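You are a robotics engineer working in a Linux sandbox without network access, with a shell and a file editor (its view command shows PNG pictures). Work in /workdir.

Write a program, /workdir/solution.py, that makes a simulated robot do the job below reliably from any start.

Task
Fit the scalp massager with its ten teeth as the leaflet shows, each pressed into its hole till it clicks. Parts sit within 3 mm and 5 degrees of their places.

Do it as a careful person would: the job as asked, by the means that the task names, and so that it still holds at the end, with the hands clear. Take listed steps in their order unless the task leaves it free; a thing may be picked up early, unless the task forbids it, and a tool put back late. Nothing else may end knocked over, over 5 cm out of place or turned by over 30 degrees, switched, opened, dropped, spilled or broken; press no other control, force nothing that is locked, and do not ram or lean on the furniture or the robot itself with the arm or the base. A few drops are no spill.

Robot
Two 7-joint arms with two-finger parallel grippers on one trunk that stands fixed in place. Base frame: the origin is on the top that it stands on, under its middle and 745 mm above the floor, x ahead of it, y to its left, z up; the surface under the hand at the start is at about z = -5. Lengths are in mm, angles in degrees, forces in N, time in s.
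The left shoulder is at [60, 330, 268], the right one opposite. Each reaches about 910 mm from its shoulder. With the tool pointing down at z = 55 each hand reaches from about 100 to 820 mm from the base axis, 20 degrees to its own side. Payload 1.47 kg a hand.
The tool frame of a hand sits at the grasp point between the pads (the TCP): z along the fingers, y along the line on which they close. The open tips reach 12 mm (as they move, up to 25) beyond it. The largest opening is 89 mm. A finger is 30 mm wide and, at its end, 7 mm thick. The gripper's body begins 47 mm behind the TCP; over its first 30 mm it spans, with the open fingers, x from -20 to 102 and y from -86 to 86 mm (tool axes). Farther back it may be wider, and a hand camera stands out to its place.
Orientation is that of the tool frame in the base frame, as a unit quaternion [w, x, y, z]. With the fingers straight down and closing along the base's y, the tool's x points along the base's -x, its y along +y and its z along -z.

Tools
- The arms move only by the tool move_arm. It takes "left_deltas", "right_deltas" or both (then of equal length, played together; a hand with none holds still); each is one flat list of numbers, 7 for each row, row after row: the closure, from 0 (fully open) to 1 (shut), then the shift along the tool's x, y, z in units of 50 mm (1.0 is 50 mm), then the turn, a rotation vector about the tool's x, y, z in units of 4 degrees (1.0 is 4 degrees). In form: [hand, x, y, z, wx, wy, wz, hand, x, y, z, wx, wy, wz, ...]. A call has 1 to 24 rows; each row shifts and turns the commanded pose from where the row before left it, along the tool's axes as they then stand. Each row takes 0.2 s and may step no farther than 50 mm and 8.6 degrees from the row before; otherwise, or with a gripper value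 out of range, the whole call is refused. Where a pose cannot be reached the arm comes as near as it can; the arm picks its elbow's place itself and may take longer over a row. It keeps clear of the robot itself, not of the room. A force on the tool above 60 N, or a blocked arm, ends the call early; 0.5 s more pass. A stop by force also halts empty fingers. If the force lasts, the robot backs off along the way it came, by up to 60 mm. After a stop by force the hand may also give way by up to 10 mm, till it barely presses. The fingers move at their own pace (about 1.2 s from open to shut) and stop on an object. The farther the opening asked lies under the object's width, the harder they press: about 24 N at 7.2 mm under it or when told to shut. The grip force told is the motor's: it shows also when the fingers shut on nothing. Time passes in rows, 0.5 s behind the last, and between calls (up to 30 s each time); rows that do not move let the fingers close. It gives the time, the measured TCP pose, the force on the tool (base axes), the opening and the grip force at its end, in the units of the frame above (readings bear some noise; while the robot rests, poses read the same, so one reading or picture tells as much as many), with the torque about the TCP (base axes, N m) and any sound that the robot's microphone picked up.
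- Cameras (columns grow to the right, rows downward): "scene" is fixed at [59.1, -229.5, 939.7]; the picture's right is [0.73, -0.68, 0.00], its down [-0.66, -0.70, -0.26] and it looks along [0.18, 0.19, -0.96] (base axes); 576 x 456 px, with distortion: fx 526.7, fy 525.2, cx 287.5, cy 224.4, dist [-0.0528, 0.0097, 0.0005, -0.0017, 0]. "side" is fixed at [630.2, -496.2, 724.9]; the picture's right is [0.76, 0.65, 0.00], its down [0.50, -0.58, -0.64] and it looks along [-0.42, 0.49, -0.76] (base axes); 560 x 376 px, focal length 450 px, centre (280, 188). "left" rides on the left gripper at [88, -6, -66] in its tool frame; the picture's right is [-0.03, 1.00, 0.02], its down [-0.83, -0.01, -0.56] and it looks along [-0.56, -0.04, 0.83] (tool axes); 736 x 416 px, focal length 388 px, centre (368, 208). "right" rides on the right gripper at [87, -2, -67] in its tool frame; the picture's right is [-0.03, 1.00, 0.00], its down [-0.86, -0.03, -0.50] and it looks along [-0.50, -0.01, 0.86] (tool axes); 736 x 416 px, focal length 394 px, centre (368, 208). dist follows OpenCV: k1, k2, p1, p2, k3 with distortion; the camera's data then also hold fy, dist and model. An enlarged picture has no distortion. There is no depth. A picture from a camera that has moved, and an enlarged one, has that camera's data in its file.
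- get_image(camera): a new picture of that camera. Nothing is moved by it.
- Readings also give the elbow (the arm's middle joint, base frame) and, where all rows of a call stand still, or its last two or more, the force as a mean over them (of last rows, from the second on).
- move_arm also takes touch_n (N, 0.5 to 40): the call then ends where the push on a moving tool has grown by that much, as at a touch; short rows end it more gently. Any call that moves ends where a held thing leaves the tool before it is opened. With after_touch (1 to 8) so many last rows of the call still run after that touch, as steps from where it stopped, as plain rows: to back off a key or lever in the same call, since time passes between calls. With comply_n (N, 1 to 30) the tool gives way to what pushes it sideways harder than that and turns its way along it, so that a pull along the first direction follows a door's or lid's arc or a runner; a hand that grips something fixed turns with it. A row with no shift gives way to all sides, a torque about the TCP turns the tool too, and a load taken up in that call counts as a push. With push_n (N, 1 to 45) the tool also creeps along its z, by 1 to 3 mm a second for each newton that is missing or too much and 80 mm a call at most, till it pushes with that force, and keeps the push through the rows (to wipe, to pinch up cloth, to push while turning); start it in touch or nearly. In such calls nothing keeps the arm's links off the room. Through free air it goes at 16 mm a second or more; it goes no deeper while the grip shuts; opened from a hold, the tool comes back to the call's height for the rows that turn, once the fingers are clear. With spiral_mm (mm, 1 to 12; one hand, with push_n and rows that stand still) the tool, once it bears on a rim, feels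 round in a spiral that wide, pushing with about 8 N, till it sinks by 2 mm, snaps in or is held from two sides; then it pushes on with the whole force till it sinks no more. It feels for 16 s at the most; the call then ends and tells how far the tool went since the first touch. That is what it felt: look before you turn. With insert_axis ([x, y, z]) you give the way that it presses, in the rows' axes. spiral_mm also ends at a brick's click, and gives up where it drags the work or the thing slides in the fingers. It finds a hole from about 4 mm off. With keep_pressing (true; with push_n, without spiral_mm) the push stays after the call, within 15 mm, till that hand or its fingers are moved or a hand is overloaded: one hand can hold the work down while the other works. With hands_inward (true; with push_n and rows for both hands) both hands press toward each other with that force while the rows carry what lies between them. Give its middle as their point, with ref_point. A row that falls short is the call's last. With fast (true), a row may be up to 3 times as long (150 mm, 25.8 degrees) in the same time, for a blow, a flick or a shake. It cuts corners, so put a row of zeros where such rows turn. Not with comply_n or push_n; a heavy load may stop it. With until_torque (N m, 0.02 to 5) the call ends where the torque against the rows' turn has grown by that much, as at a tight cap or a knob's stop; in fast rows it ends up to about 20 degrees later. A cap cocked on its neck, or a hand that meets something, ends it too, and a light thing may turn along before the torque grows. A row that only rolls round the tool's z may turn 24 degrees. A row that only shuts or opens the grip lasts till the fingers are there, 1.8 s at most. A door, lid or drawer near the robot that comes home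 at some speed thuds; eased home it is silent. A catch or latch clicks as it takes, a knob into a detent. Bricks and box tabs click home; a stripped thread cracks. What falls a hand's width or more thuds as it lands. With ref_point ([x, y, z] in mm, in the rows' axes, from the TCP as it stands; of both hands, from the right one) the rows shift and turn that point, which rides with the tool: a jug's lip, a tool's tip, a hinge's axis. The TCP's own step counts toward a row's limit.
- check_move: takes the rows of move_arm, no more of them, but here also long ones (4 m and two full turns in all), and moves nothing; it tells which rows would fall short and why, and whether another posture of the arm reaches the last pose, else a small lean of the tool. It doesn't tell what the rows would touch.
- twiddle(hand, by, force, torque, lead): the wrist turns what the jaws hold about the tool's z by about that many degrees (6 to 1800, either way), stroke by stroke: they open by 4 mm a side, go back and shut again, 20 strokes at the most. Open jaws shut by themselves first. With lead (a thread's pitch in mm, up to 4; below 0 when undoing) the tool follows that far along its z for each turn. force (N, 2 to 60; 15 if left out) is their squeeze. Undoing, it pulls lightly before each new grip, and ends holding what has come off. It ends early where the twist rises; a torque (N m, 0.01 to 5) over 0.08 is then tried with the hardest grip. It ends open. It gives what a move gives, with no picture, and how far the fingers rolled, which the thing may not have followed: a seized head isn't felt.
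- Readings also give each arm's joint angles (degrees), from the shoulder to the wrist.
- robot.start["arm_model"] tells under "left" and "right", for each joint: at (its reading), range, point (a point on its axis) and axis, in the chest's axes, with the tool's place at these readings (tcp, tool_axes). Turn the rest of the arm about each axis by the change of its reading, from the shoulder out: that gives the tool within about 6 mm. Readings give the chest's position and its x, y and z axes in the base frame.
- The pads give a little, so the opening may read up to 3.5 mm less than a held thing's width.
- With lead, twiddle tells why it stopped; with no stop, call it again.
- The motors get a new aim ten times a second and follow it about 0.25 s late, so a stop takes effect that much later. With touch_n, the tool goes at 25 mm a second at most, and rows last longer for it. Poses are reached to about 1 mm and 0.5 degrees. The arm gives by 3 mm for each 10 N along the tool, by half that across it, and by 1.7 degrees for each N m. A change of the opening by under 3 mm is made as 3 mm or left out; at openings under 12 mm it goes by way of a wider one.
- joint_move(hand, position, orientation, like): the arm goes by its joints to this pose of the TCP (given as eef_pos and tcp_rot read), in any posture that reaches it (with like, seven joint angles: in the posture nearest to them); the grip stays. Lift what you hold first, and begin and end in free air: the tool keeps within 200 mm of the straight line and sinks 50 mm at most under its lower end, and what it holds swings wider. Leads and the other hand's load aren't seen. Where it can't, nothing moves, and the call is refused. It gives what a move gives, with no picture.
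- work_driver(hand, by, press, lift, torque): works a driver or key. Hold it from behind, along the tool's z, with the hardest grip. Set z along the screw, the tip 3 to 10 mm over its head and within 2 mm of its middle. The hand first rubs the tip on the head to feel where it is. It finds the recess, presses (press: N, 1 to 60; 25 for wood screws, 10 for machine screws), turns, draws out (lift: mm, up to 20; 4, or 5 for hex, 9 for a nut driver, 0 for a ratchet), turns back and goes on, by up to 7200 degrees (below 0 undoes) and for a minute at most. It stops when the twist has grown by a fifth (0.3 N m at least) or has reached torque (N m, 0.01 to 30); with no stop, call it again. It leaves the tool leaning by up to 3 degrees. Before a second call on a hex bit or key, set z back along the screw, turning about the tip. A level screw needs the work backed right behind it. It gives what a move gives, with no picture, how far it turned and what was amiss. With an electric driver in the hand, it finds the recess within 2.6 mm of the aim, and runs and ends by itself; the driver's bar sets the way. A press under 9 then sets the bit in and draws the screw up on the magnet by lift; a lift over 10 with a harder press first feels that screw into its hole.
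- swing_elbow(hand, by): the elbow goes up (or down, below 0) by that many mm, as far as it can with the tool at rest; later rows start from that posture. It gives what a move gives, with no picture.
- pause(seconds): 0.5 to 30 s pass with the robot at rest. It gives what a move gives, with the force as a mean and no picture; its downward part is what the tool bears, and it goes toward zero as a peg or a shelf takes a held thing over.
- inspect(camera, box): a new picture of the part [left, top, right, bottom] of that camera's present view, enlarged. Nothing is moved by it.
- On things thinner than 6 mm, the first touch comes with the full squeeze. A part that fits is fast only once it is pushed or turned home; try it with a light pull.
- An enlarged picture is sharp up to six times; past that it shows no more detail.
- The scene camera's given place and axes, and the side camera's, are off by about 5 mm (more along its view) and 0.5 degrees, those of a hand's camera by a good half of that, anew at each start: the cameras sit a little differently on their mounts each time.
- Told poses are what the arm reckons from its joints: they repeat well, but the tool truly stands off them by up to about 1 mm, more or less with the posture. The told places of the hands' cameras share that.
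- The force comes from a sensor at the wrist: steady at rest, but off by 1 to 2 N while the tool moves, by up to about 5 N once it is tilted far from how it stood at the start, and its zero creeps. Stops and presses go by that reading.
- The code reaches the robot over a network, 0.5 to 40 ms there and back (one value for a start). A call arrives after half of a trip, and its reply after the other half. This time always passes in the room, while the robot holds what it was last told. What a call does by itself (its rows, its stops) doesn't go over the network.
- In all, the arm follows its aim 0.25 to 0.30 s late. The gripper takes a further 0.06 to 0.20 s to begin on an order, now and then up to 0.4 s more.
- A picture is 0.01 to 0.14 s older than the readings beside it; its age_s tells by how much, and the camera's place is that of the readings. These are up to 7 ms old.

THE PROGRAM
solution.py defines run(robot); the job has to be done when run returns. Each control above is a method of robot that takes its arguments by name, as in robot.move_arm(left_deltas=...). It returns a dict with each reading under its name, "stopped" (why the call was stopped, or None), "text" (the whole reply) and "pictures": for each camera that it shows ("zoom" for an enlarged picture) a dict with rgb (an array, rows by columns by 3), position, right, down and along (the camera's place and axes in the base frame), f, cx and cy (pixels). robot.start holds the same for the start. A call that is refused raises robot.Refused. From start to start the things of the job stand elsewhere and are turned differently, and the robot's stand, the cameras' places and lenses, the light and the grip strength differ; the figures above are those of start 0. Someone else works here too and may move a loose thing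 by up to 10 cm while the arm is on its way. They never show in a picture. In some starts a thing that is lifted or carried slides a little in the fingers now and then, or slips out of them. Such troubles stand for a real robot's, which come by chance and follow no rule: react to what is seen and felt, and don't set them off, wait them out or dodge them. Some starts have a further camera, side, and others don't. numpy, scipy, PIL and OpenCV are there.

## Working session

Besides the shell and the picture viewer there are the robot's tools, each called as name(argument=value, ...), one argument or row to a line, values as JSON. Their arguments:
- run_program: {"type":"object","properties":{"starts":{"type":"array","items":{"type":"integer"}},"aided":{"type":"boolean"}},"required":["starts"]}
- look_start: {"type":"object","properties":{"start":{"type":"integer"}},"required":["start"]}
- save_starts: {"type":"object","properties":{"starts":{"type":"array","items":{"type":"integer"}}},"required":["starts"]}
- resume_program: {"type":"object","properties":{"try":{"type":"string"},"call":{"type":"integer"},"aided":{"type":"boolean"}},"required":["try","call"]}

Start 0 reads:
time: 0.0
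left_eef_pos: [387.4, 56.3, 280.2]
left_tcp_rot: [0.0, 0.0, 1.0, 0.0]
left_contact_force: [0.0, 0.0, 0.0]
left_wrist_torque: [0.0, 0.0, 0.0]
left_grip_width: 88.8
left_grasp_force: 0.1
left_joint angles: [35.3, -9.9, 4.2, 118.9, 0.8, 70.9, -140.8]
left_elbow: [59.1, 326.0, 565.9]
right_eef_pos: [381.0, -262.7, 310.0]
right_tcp_rot: [0.0, 0.0, 1.0, -0.001]
right_contact_force: [0.0, 0.0, 0.0]
right_wrist_torque: [0.0, 0.0, 0.0]
right_grip_width: 88.8
right_grasp_force: 0.0
right_joint angles: [62.2, -39.4, -36.6, 129.9, -22.4, 84.1, -145.1]
right_elbow: [16.0, -480.0, 521.1]
chest position: [0.1, 0.0, 268.0]
chest axes: [[1.0, 0.0, 0.0], [0.0, 1.0, 0.0], [0.0, 0.0, 1.0]]
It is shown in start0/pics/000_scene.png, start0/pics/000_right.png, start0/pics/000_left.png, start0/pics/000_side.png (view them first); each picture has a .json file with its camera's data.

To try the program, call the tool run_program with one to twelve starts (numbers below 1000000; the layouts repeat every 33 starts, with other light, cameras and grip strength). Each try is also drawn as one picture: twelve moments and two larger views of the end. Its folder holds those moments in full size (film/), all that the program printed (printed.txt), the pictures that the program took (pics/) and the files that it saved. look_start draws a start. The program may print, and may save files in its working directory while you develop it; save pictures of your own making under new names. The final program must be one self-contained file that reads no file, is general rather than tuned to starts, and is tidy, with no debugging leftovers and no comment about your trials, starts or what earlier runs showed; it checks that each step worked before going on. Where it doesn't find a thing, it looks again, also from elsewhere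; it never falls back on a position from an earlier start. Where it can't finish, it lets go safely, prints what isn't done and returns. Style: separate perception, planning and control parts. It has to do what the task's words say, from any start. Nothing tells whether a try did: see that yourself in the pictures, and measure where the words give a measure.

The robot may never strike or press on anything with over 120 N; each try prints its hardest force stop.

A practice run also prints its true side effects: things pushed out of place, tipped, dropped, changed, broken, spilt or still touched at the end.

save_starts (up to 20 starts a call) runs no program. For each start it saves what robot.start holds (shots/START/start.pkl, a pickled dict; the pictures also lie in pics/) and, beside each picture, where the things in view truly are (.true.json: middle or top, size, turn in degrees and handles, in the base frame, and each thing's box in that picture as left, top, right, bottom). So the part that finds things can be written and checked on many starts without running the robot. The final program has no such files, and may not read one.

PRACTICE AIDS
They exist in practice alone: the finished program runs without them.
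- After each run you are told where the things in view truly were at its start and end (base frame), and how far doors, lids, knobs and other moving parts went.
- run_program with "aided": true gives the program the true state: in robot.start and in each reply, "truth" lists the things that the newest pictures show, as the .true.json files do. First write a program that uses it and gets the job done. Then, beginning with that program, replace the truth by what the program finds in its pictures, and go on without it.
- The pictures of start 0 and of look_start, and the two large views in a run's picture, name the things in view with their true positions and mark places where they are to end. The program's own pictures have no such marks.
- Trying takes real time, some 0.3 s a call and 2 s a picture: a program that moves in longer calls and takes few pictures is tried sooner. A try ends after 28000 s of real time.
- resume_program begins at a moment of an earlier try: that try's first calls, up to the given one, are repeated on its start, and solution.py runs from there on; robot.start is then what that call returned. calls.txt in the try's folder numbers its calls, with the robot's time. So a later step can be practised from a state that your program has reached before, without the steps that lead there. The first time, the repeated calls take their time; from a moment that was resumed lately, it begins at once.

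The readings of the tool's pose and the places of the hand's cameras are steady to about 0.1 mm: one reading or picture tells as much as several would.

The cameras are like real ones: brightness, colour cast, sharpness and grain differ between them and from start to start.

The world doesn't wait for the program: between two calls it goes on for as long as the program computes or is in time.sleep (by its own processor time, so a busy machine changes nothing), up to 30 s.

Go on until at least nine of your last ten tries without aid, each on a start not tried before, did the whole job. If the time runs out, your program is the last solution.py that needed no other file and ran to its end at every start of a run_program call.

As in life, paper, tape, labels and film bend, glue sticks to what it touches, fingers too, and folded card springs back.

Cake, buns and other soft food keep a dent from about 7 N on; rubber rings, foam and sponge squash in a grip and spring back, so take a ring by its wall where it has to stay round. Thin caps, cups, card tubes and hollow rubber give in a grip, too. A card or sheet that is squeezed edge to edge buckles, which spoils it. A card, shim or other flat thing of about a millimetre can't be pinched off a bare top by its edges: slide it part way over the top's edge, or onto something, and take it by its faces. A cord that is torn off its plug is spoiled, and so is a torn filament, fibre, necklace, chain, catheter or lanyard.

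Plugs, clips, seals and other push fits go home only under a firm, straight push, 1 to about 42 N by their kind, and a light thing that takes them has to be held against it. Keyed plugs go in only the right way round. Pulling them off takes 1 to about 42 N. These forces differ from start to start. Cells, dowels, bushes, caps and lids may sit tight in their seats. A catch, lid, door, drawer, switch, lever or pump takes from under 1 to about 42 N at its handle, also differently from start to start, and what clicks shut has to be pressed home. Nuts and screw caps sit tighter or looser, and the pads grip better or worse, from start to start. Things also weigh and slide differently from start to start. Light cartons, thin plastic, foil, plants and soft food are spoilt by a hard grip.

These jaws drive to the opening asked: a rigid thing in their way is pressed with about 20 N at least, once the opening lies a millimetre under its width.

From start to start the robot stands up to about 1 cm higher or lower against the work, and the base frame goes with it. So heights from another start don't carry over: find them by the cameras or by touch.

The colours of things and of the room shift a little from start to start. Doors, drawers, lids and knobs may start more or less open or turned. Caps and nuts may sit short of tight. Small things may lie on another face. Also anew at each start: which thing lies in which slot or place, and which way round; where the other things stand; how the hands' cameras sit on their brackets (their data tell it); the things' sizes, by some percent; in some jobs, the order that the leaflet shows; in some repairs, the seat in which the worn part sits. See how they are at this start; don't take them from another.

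```bash
cd /workdir; ls -laR . | head -60; cat start0/pics/*.json
```

```text
.:
total 16
drwxr-xr-x  4 agent agent 4096 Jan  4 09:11 .
drwxr-xr-x 22 root  root  4096 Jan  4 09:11 ..
drwxr-xr-x  2 agent agent 4096 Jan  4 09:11 pics
drwxr-xr-x  3 agent agent 4096 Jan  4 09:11 start0

./pics:
total 8
drwxr-xr-x 2 agent agent 4096 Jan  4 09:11 .
drwxr-xr-x 4 agent agent 4096 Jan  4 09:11 ..

./start0:
total 12
drwxr-xr-x 3 agent agent 4096 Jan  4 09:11 .
drwxr-xr-x 4 agent agent 4096 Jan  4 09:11 ..
drwxr-xr-x 2 agent agent 4096 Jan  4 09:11 pics

./start0/pics:
total 1508
drwxr-xr-x 2 agent agent   4096 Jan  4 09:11 .
drwxr-xr-x 3 agent agent   4096 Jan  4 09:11 ..
-rw-r--r-- 1 agent agent    194 Jan  1  1970 000_left.json
-rw-r--r-- 1 agent agent 361917 Jan  1  1970 000_left.png
-rw-r--r-- 1 agent agent    197 Jan  1  1970 000_right.json
-rw-r--r-- 1 agent agent 391191 Jan  1  1970 000_right.png
-rw-r--r-- 1 agent agent    274 Jan  1  1970 000_scene.json
-rw-r--r-- 1 agent agent 433229 Jan  1  1970 000_scene.png
-rw-r--r-- 1 agent agent    195 Jan  1  1970 000_side.json
-rw-r--r-- 1 agent agent 327455 Jan  1  1970 000_side.png
{"position": [300.2, 49.8, 346.0], "right": [0.0329, 0.9991, -0.0237], "down": [0.8309, -0.0142, 0.5564], "along": [0.5555, -0.038, -0.8306], "f": 388.2, "cx": 368.0, "cy": 208.0, "age_s": 0.02}{"position": [293.1, -265.3, 376.1], "right": [0.0266, 0.9996, 0.0038], "down": [0.8643, -0.0249, 0.5023], "along": [0.5023, -0.0101, -0.8646], "f": 393.9, "cx": 368.0, "cy": 208.0, "age_s": 0.022}{"position": [59.1, -229.5, 939.7], "right": [0.7296, -0.6839, 0.0], "down": [-0.6595, -0.7035, -0.2649], "along": [0.1812, 0.1933, -0.9643], "f": 526.7, "cx": 287.5, "cy": 224.4, "fy": 525.2, "dist": [-0.0528, 0.0097, 0.0005, -0.0017, 0], "model": "radial", "age_s":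 0.122}{"position": [630.2, -496.2, 724.9], "right": [0.7576, 0.6527, 0.0], "down": [0.4991, -0.5794, -0.6443], "along": [-0.4205, 0.4882, -0.7648], "f": 449.5, "cx": 280.0, "cy": 188.0, "age_s": 0.088}
```

View /workdir/start0/pics/000_scene.png

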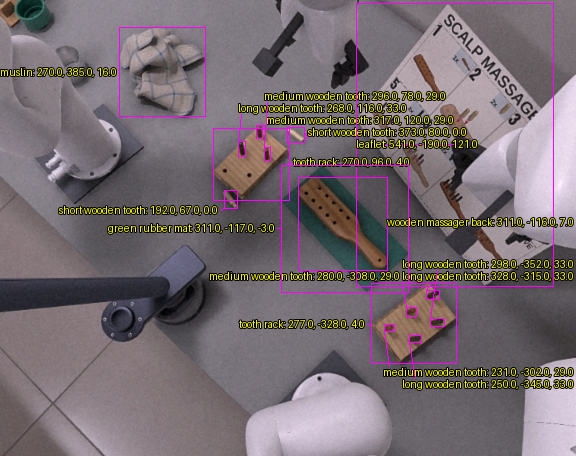

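View /workdir/start0/pics/000_right.png

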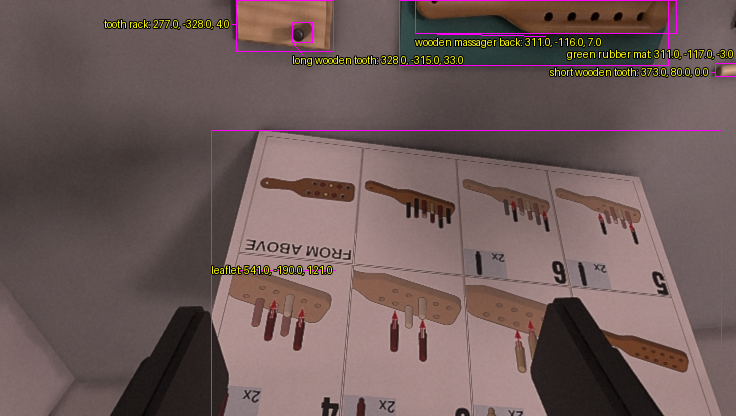

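View /workdir/start0/pics/000_left.png

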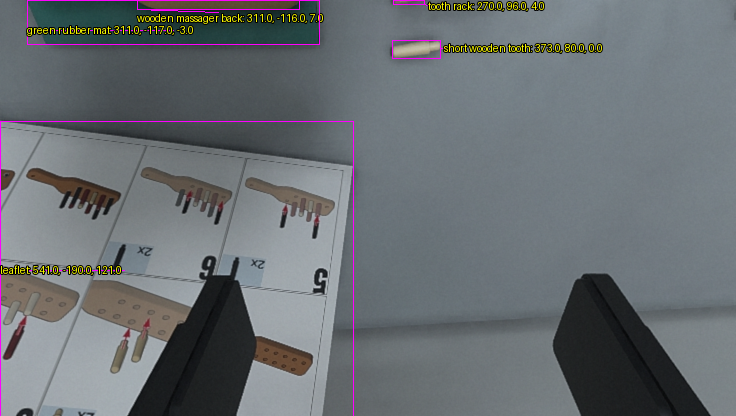

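View /workdir/start0/pics/000_side.png

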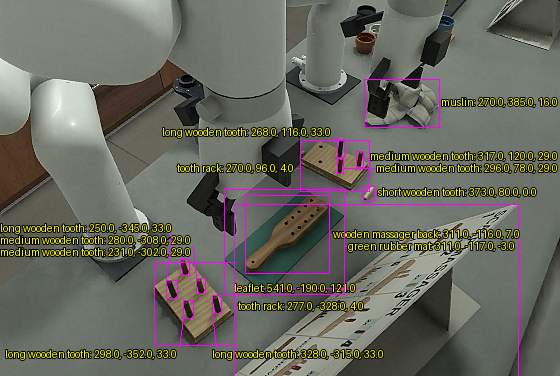

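save_starts(
  starts=[0,1,2,3,4,5,6,7,8,9,10,11,12,13,14,15,16,17,18,19],
)

```text
shots/0: start.pkl, pics/000_scene.true.json, pics/000_right.true.json, pics/000_left.true.json, pics/000_side.true.json
shots/1: start.pkl, pics/000_scene.true.json, pics/000_right.true.json, pics/000_left.true.json, pics/000_side.true.json
shots/2: start.pkl, pics/000_scene.true.json, pics/000_right.true.json, pics/000_left.true.json, pics/000_side.true.json
shots/3: start.pkl, pics/000_scene.true.json, pics/000_right.true.json, pics/000_left.true.json, pics/000_side.true.json
shots/4: start.pkl, pics/000_scene.true.json, pics/000_right.true.json, pics/000_left.true.json, pics/000_side.true.json
shots/5: start.pkl, pics/000_scene.true.json, pics/000_right.true.json, pics/000_left.true.json, pics/000_side.true.json
shots/6: start.pkl, pics/000_scene.true.json, pics/000_right.true.json, pics/000_left.true.json, pics/000_side.true.json
shots/7: start.pkl, pics/000_scene.true.json, pics/000_right.true.json, pics/000_left.true.json, pics/000_side.true.json
shots/8: start.pkl, pics/000_scene.true.json, pics/000_right.true.json, pics/000_left.true.json, pics/000_side.true.json
shots/9: start.pkl, pics/000_scene.true.json, pics/000_right.true.json, pics/000_left.true.json, pics/000_side.true.json
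shots/10: start.pkl, pics/000_scene.true.json, pics/000_right.true.json, pics/000_left.true.json, pics/000_side.true.json
shots/11: start.pkl, pics/000_scene.true.json, pics/000_right.true.json, pics/000_left.true.json, pics/000_side.true.json
shots/12: start.pkl, pics/000_scene.true.json, pics/000_right.true.json, pics/000_left.true.json, pics/000_side.true.json
shots/13: start.pkl, pics/000_scene.true.json, pics/000_right.true.json, pics/000_left.true.json, pics/000_side.true.json
shots/14: start.pkl, pics/000_scene.true.json, pics/000_right.true.json, pics/000_left.true.json, pics/000_side.true.json
shots/15: start.pkl, pics/000_scene.true.json, pics/000_right.true.json, pics/000_left.true.json, pics/000_side.true.json
shots/16: start.pkl, pics/000_scene.true.json, pics/000_right.true.json, pics/000_left.true.json, pics/000_side.true.json
shots/17: start.pkl, pics/000_scene.true.json, pics/000_right.true.json, pics/000_left.true.json, pics/000_side.true.json
shots/18: start.pkl, pics/000_scene.true.json, pics/000_right.true.json, pics/000_left.true.json, pics/000_side.true.json
shots/19: start.pkl, pics/000_scene.true.json, pics/000_right.true.json, pics/000_left.true.json, pics/000_side.true.json
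```

```bash
cd /workdir; ls -R shots | head -40; cat shots/0/pics/*scene.true.json; nproc; free -g; python3 -V; pip list 2>/dev/null
```

```text
shots:
0
1
10
11
12
13
14
15
16
17
18
19
2
3
4
5
6
7
8
9

shots/0:
pics
start.pkl

shots/0/pics:
000_left.json
000_left.png
000_left.true.json
000_right.json
000_right.png
000_right.true.json
000_scene.json
000_scene.png
000_scene.true.json
000_side.json
000_side.png
000_side.true.json

{"time_s": 0.0, "things": [{"name": "long wooden tooth", "centre": [328.0, -315.0, 33.0], "size": [11.0, 11.0, 56.0], "yaw": 98.0, "tilt": 0, "foot_top_z": [5.0, 61.0], "box": [426, 290, 439, 299]}, {"name": "medium wooden tooth", "centre": [231.0, -302.0, 29.0], "size": [11.0, 11.0, 48.0], "yaw": -104.0, "tilt": 0, "foot_top_z": [5.0, 53.0], "box": [384, 324, 394, 331]}, {"name": "short wooden tooth", "centre": [192.0, 67.0, 0.0], "size": [11.0, 11.0, 40.0], "yaw": 173.0, "tilt": 91, "foot_top_z": [-7.0, 7.0], "box": [224, 190, 237, 208]}, {"name": "medium wooden tooth", "centre": [317.0, 120.0, 29.0], "size": [11.0, 11.0, 48.0], "yaw": -27.0, "tilt": 0, "foot_top_z": [5.0, 53.0], "box": [256, 125, 262, 138]}, {"name": "long wooden tooth", "centre": [268.0, 116.0, 33.0], "size": [11.0, 11.0, 56.0], "yaw": -114.0, "tilt": 0, "foot_top_z": [5.0, 61.0], "box": [238, 141, 245, 156]}, {"name": "long wooden tooth", "centre": [298.0, -352.0, 33.0], "size": [11.0, 11.0, 56.0], "yaw": 164.0, "tilt": 0, "foot_top_z": [5.0, 61.0], "box": [430, 318, 444, 326]}, {"name": "medium wooden tooth", "centre": [296.0, 78.0, 29.0], "size": [11.0, 11.0, 48.0], "yaw": 138.0, "tilt": 0, "foot_top_z": [5.0, 53.0], "box": [264, 147, 270, 160]}, {"name": "short wooden tooth", "centre": [373.0, 80.0, 0.0], "size": [11.0, 11.0, 40.0], "yaw": -172.0, "tilt": 91, "foot_top_z":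 [-8.0, 8.0], "box": [287, 127, 304, 142]}, {"name": "medium wooden tooth", "centre": [280.0, -308.0, 29.0], "size": [11.0, 11.0, 48.0], "yaw": -13.0, "tilt": 0, "foot_top_z": [5.0, 53.0], "box": [406, 307, 416, 316]}, {"name": "long wooden tooth", "centre": [250.0, -345.0, 33.0], "size": [11.0, 11.0, 56.0], "yaw": -121.0, "tilt": 0, "foot_top_z": [5.0, 61.0], "box": [409, 335, 421, 342]}, {"name": "leaflet", "centre": [541.0, -190.0, 121.0], "size": [398.0, 183.0, 252.0], "yaw": -99.0, "tilt": 0, "foot_top_z": [-5.0, 247.0], "box": [356, 3, 553, 286]}, {"name": "tooth rack", "centre": [270.0, 96.0, 4.0], "size": [81.0, 132.0, 19.0], "yaw": -85.0, "tilt": 0, "foot_top_z": [-5.0, 14.0], "box": [213, 128, 289, 200]}, {"name": "wooden massager back", "centre": [311.0, -116.0, 7.0], "size": [213.0, 51.0, 16.0], "yaw": -91.0, "tilt": 0, "foot_top_z": [-1.0, 15.0], "box": [298, 177, 387, 270]}, {"name": "tooth rack", "centre": [277.0, -328.0, 4.0], "size": [81.0, 132.0, 19.0], "yaw": -98.0, "tilt": 0, "foot_top_z": [-5.0, 14.0], "box": [371, 283, 456, 363]}, {"name": "green rubber mat", "centre": [311.0, -117.0, -3.0], "size": [234.0, 108.0, 4.0], "yaw": -91.0, "tilt": 0, "foot_top_z": [-5.0, -1.0], "box": [281, 165, 408, 292]}, {"name": "muslin", "centre": [270.0, 385.0, 16.0], "corners": [[196.0, 348.0, 11.0], [246.0, 257.0, -5.0], [353.0, 337.0, -5.0], [271.0, 466.0, 14.0]], "top_z": 67.0, "own_corners": [[353.0, 337.0, -5.0], [319.0, 447.0, -4.0], [216.0, 433.0, -5.0], [246.0, 257.0, -5.0]], "lies_open": 0.21, "box": [119, 27, 205, 116]}]}2
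               total        used        free      shared  buff/cache   available
Mem:               3           0           3           0           0           3
Swap:              0           0           0
Python 3.13.15
```

save_starts(
  starts=[20,21,22,23,24,25,26,27,28,29,30,31,32,33,34,35,36,37,38,39],
)

```text
shots/20: start.pkl, pics/000_scene.true.json, pics/000_right.true.json, pics/000_left.true.json, pics/000_side.true.json
shots/21: start.pkl, pics/000_scene.true.json, pics/000_right.true.json, pics/000_left.true.json, pics/000_side.true.json
shots/22: start.pkl, pics/000_scene.true.json, pics/000_right.true.json, pics/000_left.true.json, pics/000_side.true.json
shots/23: start.pkl, pics/000_scene.true.json, pics/000_right.true.json, pics/000_left.true.json, pics/000_side.true.json
shots/24: start.pkl, pics/000_scene.true.json, pics/000_right.true.json, pics/000_left.true.json, pics/000_side.true.json
shots/25: start.pkl, pics/000_scene.true.json, pics/000_right.true.json, pics/000_left.true.json, pics/000_side.true.json
shots/26: start.pkl, pics/000_scene.true.json, pics/000_right.true.json, pics/000_left.true.json, pics/000_side.true.json
shots/27: start.pkl, pics/000_scene.true.json, pics/000_right.true.json, pics/000_left.true.json, pics/000_side.true.json
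shots/28: start.pkl, pics/000_scene.true.json, pics/000_right.true.json, pics/000_left.true.json, pics/000_side.true.json
shots/29: start.pkl, pics/000_scene.true.json, pics/000_right.true.json, pics/000_left.true.json, pics/000_side.true.json
shots/30: start.pkl, pics/000_scene.true.json, pics/000_right.true.json, pics/000_left.true.json, pics/000_side.true.json
shots/31: start.pkl, pics/000_scene.true.json, pics/000_right.true.json, pics/000_left.true.json, pics/000_side.true.json
shots/32: start.pkl, pics/000_scene.true.json, pics/000_right.true.json, pics/000_left.true.json, pics/000_side.true.json
shots/33: start.pkl, pics/000_scene.true.json, pics/000_right.true.json, pics/000_left.true.json, pics/000_side.true.json
start 34: the simulator could not run this start; take another
shots/35: start.pkl, pics/000_scene.true.json, pics/000_right.true.json, pics/000_left.true.json, pics/000_side.true.json
shots/36: start.pkl, pics/000_scene.true.json, pics/000_right.true.json, pics/000_left.true.json, pics/000_side.true.json
shots/37: start.pkl, pics/000_scene.true.json, pics/000_right.true.json, pics/000_left.true.json, pics/000_side.true.json
shots/38: start.pkl, pics/000_scene.true.json, pics/000_right.true.json, pics/000_left.true.json, pics/000_side.true.json
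shots/39: start.pkl, pics/000_scene.true.json, pics/000_right.true.json, pics/000_left.true.json, pics/000_side.true.json
```

```bash
cd /workdir; python3 -c "
import cv2,numpy,scipy,PIL;print(cv2.__version__,numpy.__version__,scipy.__version__,PIL.__version__)
import pickle
s=pickle.load(open('shots/1/start.pkl','rb'))
for k,v in s.items():
    if k=='pictures':
        for c,p in v.items(): print(c,{a:(b if a!='rgb' else b.shape) for a,b in p.items()})
    else: print(k,repr(v))
"
mkdir -p dev; cat > dev/mont.py <<'E'
import cv2,numpy as np,sys
def mont(files,out,cols,scale=1.0,labels=None):
    ims=[cv2.imread(f) if isinstance(f,str) else f for f in files]
    ims=[cv2.resize(i,None,fx=scale,fy=scale,interpolation=cv2.INTER_AREA if scale<1 else cv2.INTER_CUBIC) for i in ims]
    h=max(i.shape[0] for i in ims);w=max(i.shape[1] for i in ims)
    rows=(len(ims)+cols-1)//cols
    M=np.zeros((rows*h,cols*w,3),np.uint8)
    for k,i in enumerate(ims):
        i=i.copy()
        if labels: cv2.putText(i,str(labels[k]),(4,16),0,0.55,(0,255,255),2)
        M[k//cols*h:k//cols*h+i.shape[0],k%cols*w:k%cols*w+i.shape[1]]=i
    cv2.imwrite(out,M)
if __name__=='__main__':
    mont(sys.argv[4:],sys.argv[1],int(sys.argv[2]),float(sys.argv[3]),[f.replace('pics/','').replace('shots/','')[-28:-4] for f in sys.argv[4:]])
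E
python3 dev/mont.py dev/m.png 3 1 shots/{1,2,3,4,5,6,7,8,9}/pics/000_scene.png
```

```text
4.12.0 2.3.5 1.16.1 12.3.0
stopped None
text 'time: 0.0\nleft_eef_pos: [420.5, 193.5, 239.8]\nleft_tcp_rot: [0.0, 0.0, 1.0, 0.0]\nleft_contact_force: [0.0, 0.0, 0.0]\nleft_wrist_torque: [0.0, 0.0, 0.0]\nleft_grip_width: 88.8\nleft_grasp_force: 0.1\nleft_joint angles: [74.4, -25.4, -47.3, 131.3, -19.9, 67.9, -142.2]\nleft_elbow: [72.0, 431.0, 548.0]\nright_eef_pos: [374.0, -116.7, 296.2]\nright_tcp_rot: [0.0, 0.001, 1.0, 0.002]\nright_contact_force: [0.0, 0.0, 0.0]\nright_wrist_torque: [0.0, 0.0, 0.0]\nright_grip_width: 88.8\nright_grasp_force: 0.0\nright_joint angles: [55.0, -20.4, -17.8, 125.1, -6.2, 74.5, -140.0]\nright_elbow: [41.0, -385.0, 560.0]\nchest position: [0.1, 0.0, 268.1]\nchest axes: [[1.0, -0.0002, 0.0], [0.0002, 1.0, 0.0], [0.0, 0.0, 1.0]]'
time 0.0
left_eef_pos [420.5, 193.5, 239.8]
left_tcp_rot [0.0, 0.0, 1.0, 0.0]
left_contact_force [0.0, 0.0, 0.0]
left_wrist_torque [0.0, 0.0, 0.0]
left_grip_width 88.8
left_grasp_force 0.1
left_joint angles [74.4, -25.4, -47.3, 131.3, -19.9, 67.9, -142.2]
left_elbow [72.0, 431.0, 548.0]
right_eef_pos [374.0, -116.7, 296.2]
right_tcp_rot [0.0, 0.001, 1.0, 0.002]
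right_contact_force [0.0, 0.0, 0.0]
right_wrist_torque [0.0, 0.0, 0.0]
right_grip_width 88.8
right_grasp_force 0.0
right_joint angles [55.0, -20.4, -17.8, 125.1, -6.2, 74.5, -140.0]
right_elbow [41.0, -385.0, 560.0]
chest position [0.1, 0.0, 268.1]
chest axes [[1.0, -0.0002, 0.0], [0.0002, 1.0, 0.0], [0.0, 0.0, 1.0]]
scene {'position': array([-121.3,  -86. ,  935.2]), 'right': array([ 0.3523, -0.9359,  0.    ]), 'down': array([-0.8928, -0.3361, -0.2998]), 'along': array([ 0.2806,  0.1056, -0.954 ]), 'f': 432.4, 'cx': 279.6, 'cy': 214.3, 'fy': 431.0, 'dist': array([-0.0555,  0.0131,  0.0003,  0.0001,  0.    ]), 'model': 'radial', 'age_s': 0.088, 'rgb': (456, 576, 3)}
right {'position': array([ 285.5, -114.7,  365.1]), 'right': array([-0.0362,  0.9992, -0.0128]), 'down': array([0.8617, 0.0377, 0.5059]), 'along': array([ 0.506 ,  0.0073, -0.8625]), 'f': 392.8, 'cx': 368.0, 'cy': 208.0, 'age_s': 0.055, 'rgb': (416, 736, 3)}
left {'position': array([336.9, 197.8, 303.9]), 'right': array([-0.0996,  0.9949, -0.019 ]), 'down': array([0.891 , 0.0976, 0.4435]), 'along': array([ 0.4431,  0.0273, -0.8961]), 'f': 401.7, 'cx': 368.0, 'cy': 208.0, 'age_s': 0.048, 'rgb': (416, 736, 3)}
side {'position': array([ 787.9,  808.8, 1343.3]), 'right': array([-0.7904,  0.6125,  0.    ]), 'down': array([ 0.4627,  0.5971, -0.6553]), 'along': array([-0.4014, -0.518 , -0.7554]), 'f': 516.5, 'cx': 280.0, 'cy': 188.0, 'age_s': 0.057, 'rgb': (376, 560, 3)}
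arm_model {'left': {'at': [74.39, -25.45, -47.26, 131.26, -19.91, 67.91, -142.18], 'range': [[-175.0, 175.0], [-116.0, 118.0], [-175.0, 175.0], [-3.0, 181.0], [-175.0, 175.0], [-95.0, 178.0], [-175.0, 175.0]], 'point': [[60.0, 330.0, 0.0], [60.0, 330.0, 0.0], [26.1, 451.3, 264.6], [71.9, 430.6, 279.9], [360.5, 240.1, 218.5], [360.5, 240.1, 218.5], [420.5, 193.5, 121.5]], 'axis': [[0.0, 0.0, -1.0], [0.9631, 0.269, 0.0], [0.1156, -0.4138, -0.903], [0.4752, 0.8214, -0.3156], [-0.7319, 0.568, 0.3764], [0.6131, 0.79, -0.0001], [0.0003, -0.0001, 1.0]], 'slides': [False, False, False, False, False, False, False], 'tcp': [420.4, 193.6, -28.3], 'tool_axes': [[-1.0, -0.0001, 0.0003], [-0.0001, 1.0, 0.0001], [-0.0003, 0.0001, -1.0]]}, 'right': {'at': [55.04, -20.43, -17.82, 125.06, -6.22, 74.47, -139.98], 'range': [[-175.0, 175.0], [-116.0, 118.0], [-175.0, 175.0], [-3.0, 181.0], [-175.0, 175.0], [-95.0, 178.0], [-175.0, 175.0]], 'point': [[60.0, -330.0, 0.0], [60.0, -330.0, 0.0], [1.4, -413.8, 274.6], [41.4, -384.7, 292.0], [315.6, -166.0, 275.1], [315.6, -166.0, 275.1], [373.9, -116.9, 178.2]], 'axis': [[0.0, 0.0, 1.0], [-0.8195, 0.573, 0.0], [-0.2, -0.2861, 0.9371], [-0.6159, 0.7806, 0.1069], [0.7387, 0.6192, -0.2662], [-0.6419, 0.7668, 0.0024], [-0.0003, 0.0029, -1.0]], 'slides': [False, False, False, False, False, False, False], 'tcp': [373.8, -116.5, 28.4], 'tool_axes': [[-1.0, 0.0014, 0.0003], [0.0014, 1.0, 0.0029], [-0.0003, 0.0029, -1.0]]}}
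```

View /workdir/dev/m.png

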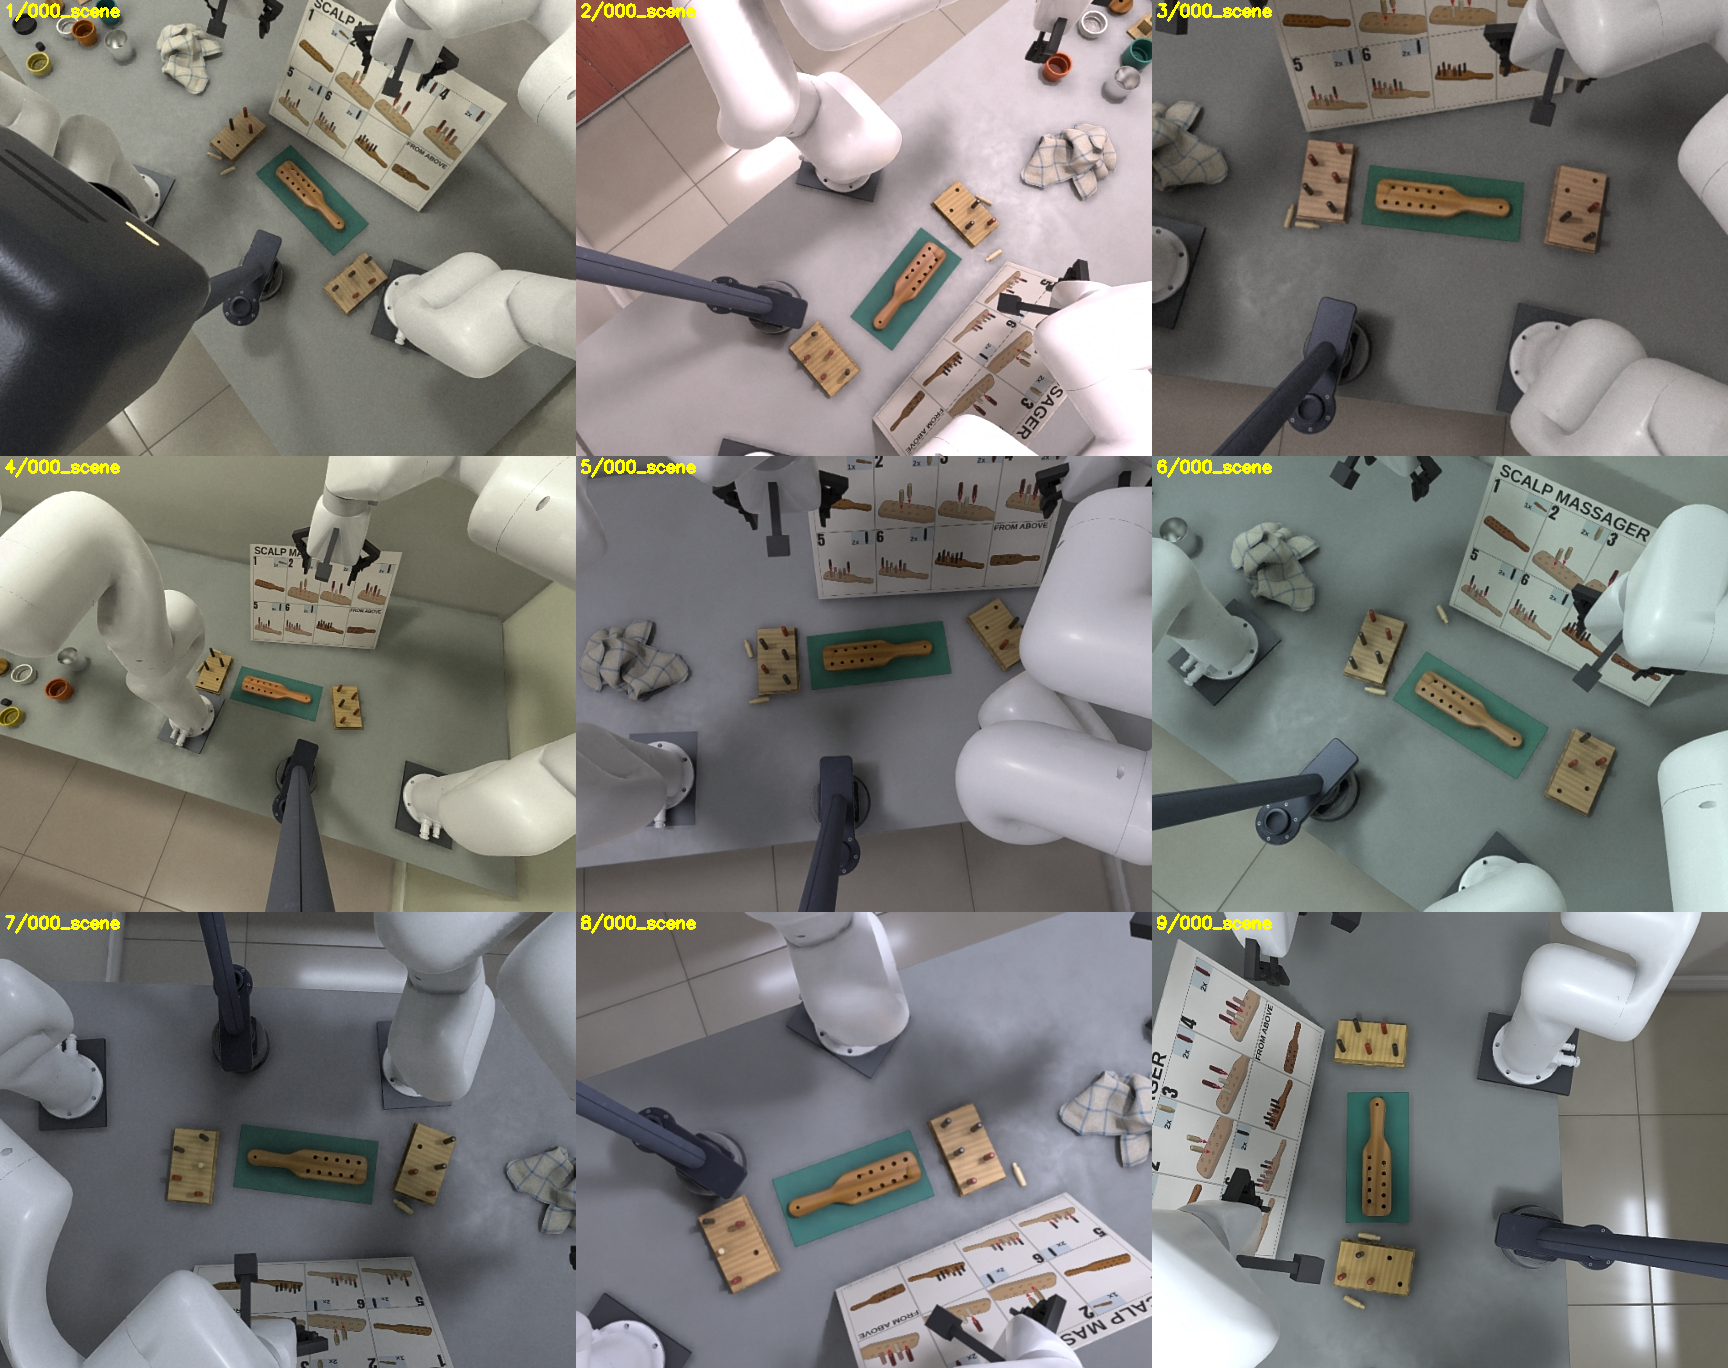

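```bash
cd /workdir; cat > dev/truth.py <<'E'
import json,glob,os,pickle,numpy as np
def truth(s):
    seen={}
    for f in glob.glob(f'/workdir/shots/{s}/pics/*.true.json'):
        for t in json.load(open(f))['things']:
            seen[(t['name'],tuple(t.get('centre',t.get('top',[]))))]=t
    return list(seen.values())
def starts(): return sorted(int(d) for d in os.listdir('/workdir/shots') if os.path.exists(f'/workdir/shots/{d}/start.pkl'))
def start(s): return pickle.load(open(f'/workdir/shots/{s}/start.pkl','rb'))
E
cd dev; python3 -c "
from truth import *
names=set()
I=lambda v:[int(x) for x in v]
for s in starts():
    T=truth(s); st=start(s)
    names|={t['name'] for t in T}
    g=lambda n:[t for t in T if n in t['name']]
    b=g('massager')[0]; l=g('leaflet')[0]
    print(s,'side' in st['pictures'],'B',I(b['centre']),I(b['size']),int(b['yaw']),'L',I(l['centre']),int(l['yaw']),'R',[(I(r['centre']),int(r['yaw'])) for r in sorted(g('rack'),key=lambda r:r['centre'][1])],len(g('wooden tooth')))
    print('     ',[(t['name'][0],I(t['centre']),int(t['yaw']),t['tilt']) for t in g('wooden tooth') if t['tilt']>3], sorted({tuple(I(t['size'])) for t in g('wooden tooth')}))
print(names)
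"
```

```text
0 True B [311, -116, 7] [213, 51, 16] -91 L [541, -190, 121] -99 R [([277, -328, 4], -98), ([270, 96, 4], -85)] 10
      [('s', [192, 67, 0], 173, 91), ('s', [373, 80, 0], -172, 91)] [(11, 11, 40), (11, 11, 48), (11, 11, 56)]
1 True B [211, -46, 4] [202, 48, 15] -118 L [416, -107, 127] -105 R [([296, 168, 1], -111)] 10
      [('s', [228, 201, -3], -93, 91), ('s', [204, 158, -3], -38, 91)] [(10, 10, 38), (10, 10, 45), (10, 10, 53)]
2 True B [252, 105, 5] [210, 50, 16] -115 L [426, -22, 125] -119 R [([337, 285, 2], -125)] 10
      [('s', [370, 325, -3], -101, 91), ('s', [412, 211, -3], 47, 91)] [(10, 10, 39), (10, 10, 47), (10, 10, 55)]
3 True B [273, -107, 3] [221, 53, 17] -83 L [520, -18, 130] -67 R [([314, -324, 0], 92), ([264, 90, 0], 97)] 10
      [('s', [192, 135, -5], 89, 91), ('s', [184, 101, -5], 97, 91)] [(11, 11, 41), (11, 11, 49), (11, 11, 58)]Traceback (most recent call last):
  File "<string>", line 9, in <module>
    b=g('massager')[0]; l=g('leaflet')[0]
      ~~~~~~~~~~~~~^^^
IndexError: list index out of range
```

```bash
cd /workdir/dev; python3 -c "
from truth import *
names=set()
I=lambda v:[int(x) for x in v]
for s in starts()[4:]:
    T=truth(s); st=start(s)
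    names|={t['name'] for t in T}
    g=lambda n:[t for t in T if n in t['name']]
    print(s,int('side' in st['pictures']),'B',[(I(b['centre']),int(b['size'][0]),int(b['yaw'])) for b in g('massager') or g('mat')],'L',[(I(l['centre']),int(l['yaw'])) for l in g('leaflet')],'R',[(I(r['centre']),int(r['yaw'])) for r in sorted(g('rack'),key=lambda r:r['centre'][1])],len(g('wooden tooth')),[(t['name'][0],I(t['centre']),int(t['yaw']),t['tilt']) for t in g('wooden tooth') if t['tilt']>3])
print(names)
" | tr -d ' '; cd ..; python3 dev/mont.py dev/m.png 4 0.85 shots/{10,11,12,13,14,15,16,17,18,19,20,21}/pics/000_scene.png;  python3 dev/mont.py dev/m2.png 4 0.85 shots/{22,23,24,25,26,27,28,29,30,31,32,33}/pics/000_scene.png
```

```text
41B[]L[([492,99,118],-75)]R[]10[('s',[211,378,-3],-12,91),('s',[278,348,-3],84,91)]
51B[([276,-80,10],208,-85)]L[([501,-187,138],-89)]R[([307,-321,8],121),([271,112,8],92)]10[('s',[195,147,3],-79,91),('s',[297,169,3],-161,91)]
61B[([267,-95,6],215,-82)]L[([539,-110,125],-78)]R[([314,-310,4],-76),([245,117,4],-67)]10[('s',[185,61,-1],-62,91),('s',[380,68,0],7,91)]
71B[([235,112,4],223,-101)]L[([506,93,119],-91)]R[([225,-101,2],-98),([249,332,2],-114)]10[('s',[325,286,-3],52,91)]
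81B[([216,95,4],222,-127)]L[([473,55,121],-125)]R[([339,249,2],56)]10[('s',[433,260,-3],-34,91)]
91B[([291,-90,3],212,-79)]L[([531,-89,126],-90)]R[([344,-294,0],-84),([258,102,0],-88)]10[('s',[278,52,-4],-89,91),('s',[281,165,-4],-111,91)]
101B[]L[([384,9,117],-82)]R[([166,215,3],-86)]10[('s',[-1,205,-1],172,91),('s',[90,209,-1],109,91)]
111B[([308,-123,5],220,-95)]L[([527,-123,132],-104)]R[([285,-343,2],-93),([296,75,2],-99)]10[('s',[178,36,-3],-140,91),('s',[216,122,-3],-110,91)]
121B[([266,-93,7],218,-82)]L[([535,-146,128],-85)]R[([310,-298,5],-77),([243,107,5],-79)]10[('s',[205,148,0],-77,91),('s',[237,55,0],-97,91)]
131B[([269,123,9],202,-98)]L[([467,185,130],-99)]R[([200,-106,7],-110),([274,354,7],-100)]10[('s',[235,296,2],-9,91),('s',[346,318,2],84,91)]
141B[([329,90,11],210,-103)]L[([553,63,124],-91)]R[([271,-119,8],-99),([347,290,8],-104)]10[('s',[382,217,3],-109,91),('s',[405,327,4],-2,91)]
151B[]L[([534,218,133],-88)]R[([266,-22,9],-94)]10[('s',[299,364,4],53,91),('s',[185,454,4],160,91)]
161B[([246,201,2],196,-94)]L[([460,249,115],-72)]R[([273,-5,-1],-101)]9[('s',[166,337,-5],-160,91)]
171B[]L[([410,-7,135],-93)]R[]10[('s',[275,331,-1],80,91),('s',[154,347,-1],-17,91)]
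181B[([212,146,3],224,-101)]L[([458,12,131],-83)]R[]10[('s',[241,413,-4],-114,91),('s',[192,303,-4],173,91)]
191B[([279,106,2],197,-92)]L[([482,-27,117],-100)]R[([225,-109,0],-74),([279,307,0],-92)]10[('s',[209,263,-4],-68,91),('s',[201,334,-4],-99,91)]
201B[([310,-155,10],218,-79)]L[([537,-239,127],-78)]R[([352,-355,7],-81),([270,50,7],-84)]10[('s',[179,45,2],-81,91)]
211B[([232,99,9],207,-111)]L[([434,-27,124],-92)]R[([158,-112,7],-120),([258,310,7],-112)]10[('s',[340,265,2],-103,91),('s',[219,270,2],162,91)]
221B[([280,183,12],216,-90)]L[([552,203,128],-83)]R[([298,-12,9],-90)]10[('s',[281,337,5],82,91),('s',[310,327,5],-82,91)]
231B[([130,13,8],208,-102)]L[([400,59,122],-108)]R[([196,186,5],-106)]10[('s',[119,233,1],82,91)]
241B[([203,-152,9],213,-89)]L[([476,-112,121],-109)]R[([218,-371,7],-86),([199,82,7],-98)]10[('s',[238,2,2],-9,91)]
251B[([115,31,5],215,-97)]L[([352,108,133],-99)]R[([150,220,3],-91)]10[('s',[180,269,-2],-180,91),('s',[213,139,-2],102,91)]
261B[([216,116,4],226,-98)]L[([469,98,118],-91)]R[([245,334,2],-104)]10[('s',[337,305,-3],-122,91)]
271B[]L[([487,181,131],-89)]R[]10[('s',[258,392,4],-8,91),('s',[89,454,4],-97,91)]
281B[]L[([481,218,131],-94)]R[]10[('s',[255,288,-2],0,91),('s',[232,405,-3],101,91)]
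291B[([439,-334,8],203,-42)]L[([639,-202,136],-34)]R[([584,-504,5],146),([301,-190,5],133)]10[('s',[257,-263,1],-145,91),('s',[297,-98,1],-15,91)]
301B[([310,127,12],220,-97)]L[([533,48,129],-86)]R[([300,-70,9],-92),([331,363,9],-82)]10[('s',[283,416,4],68,91),('s',[333,307,4],173,91)]
311B[([302,-55,10],194,-82)]L[([483,109,128],-75)]R[([340,-270,8],-61),([254,138,8],-81)]10[('s',[187,97,3],-33,91)]
321B[([228,-162,7],223,-85)]L[([479,-87,134],-72)]R[([255,-362,5],100),([207,32,5],103)]10[('s',[150,78,0],17,91)]
331B[([311,-116,7],213,-91)]L[([541,-190,121],-99)]R[([277,-328,4],-98),([270,96,4],-85)]10[('s',[193,64,0],175,91),('s',[365,77,0],133,91)]
351B[([252,105,5],210,-115)]L[([426,-22,125],-119)]R[([337,285,2],-125)]10[('s',[368,326,-3],-123,91),('s',[412,211,-3],47,91)]
361B[([273,-107,3],221,-83)]L[([520,-18,130],-67)]R[([314,-324,0],92),([264,90,0],97)]10[('s',[192,135,-5],89,91),('s',[184,101,-5],96,91)]
371B[([210,129,4],207,-86)]L[([492,99,118],-75)]R[([232,-77,2],-70)]10[('s',[211,378,-3],-12,91),('s',[278,348,-3],84,91)]
381B[([276,-80,10],208,-85)]L[([501,-187,138],-89)]R[([307,-321,8],121),([271,112,8],92)]10[('s',[195,147,3],-79,91),('s',[297,169,3],-161,91)]
391B[([267,-95,6],215,-82)]L[([539,-110,125],-78)]R[([314,-310,4],-76),([245,117,4],-67)]10[('s',[185,61,-1],-62,91),('s',[349,81,-1],151,91)]
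{'mediumwoodentooth','muslin','leaflet','toothrack','yellowcoarsesieve','orangericebasket','shortwoodentooth','greenrubbermat','smallsteelbeaker','woodenmassagerback','longwoodentooth','tealsoakingcup'}
```

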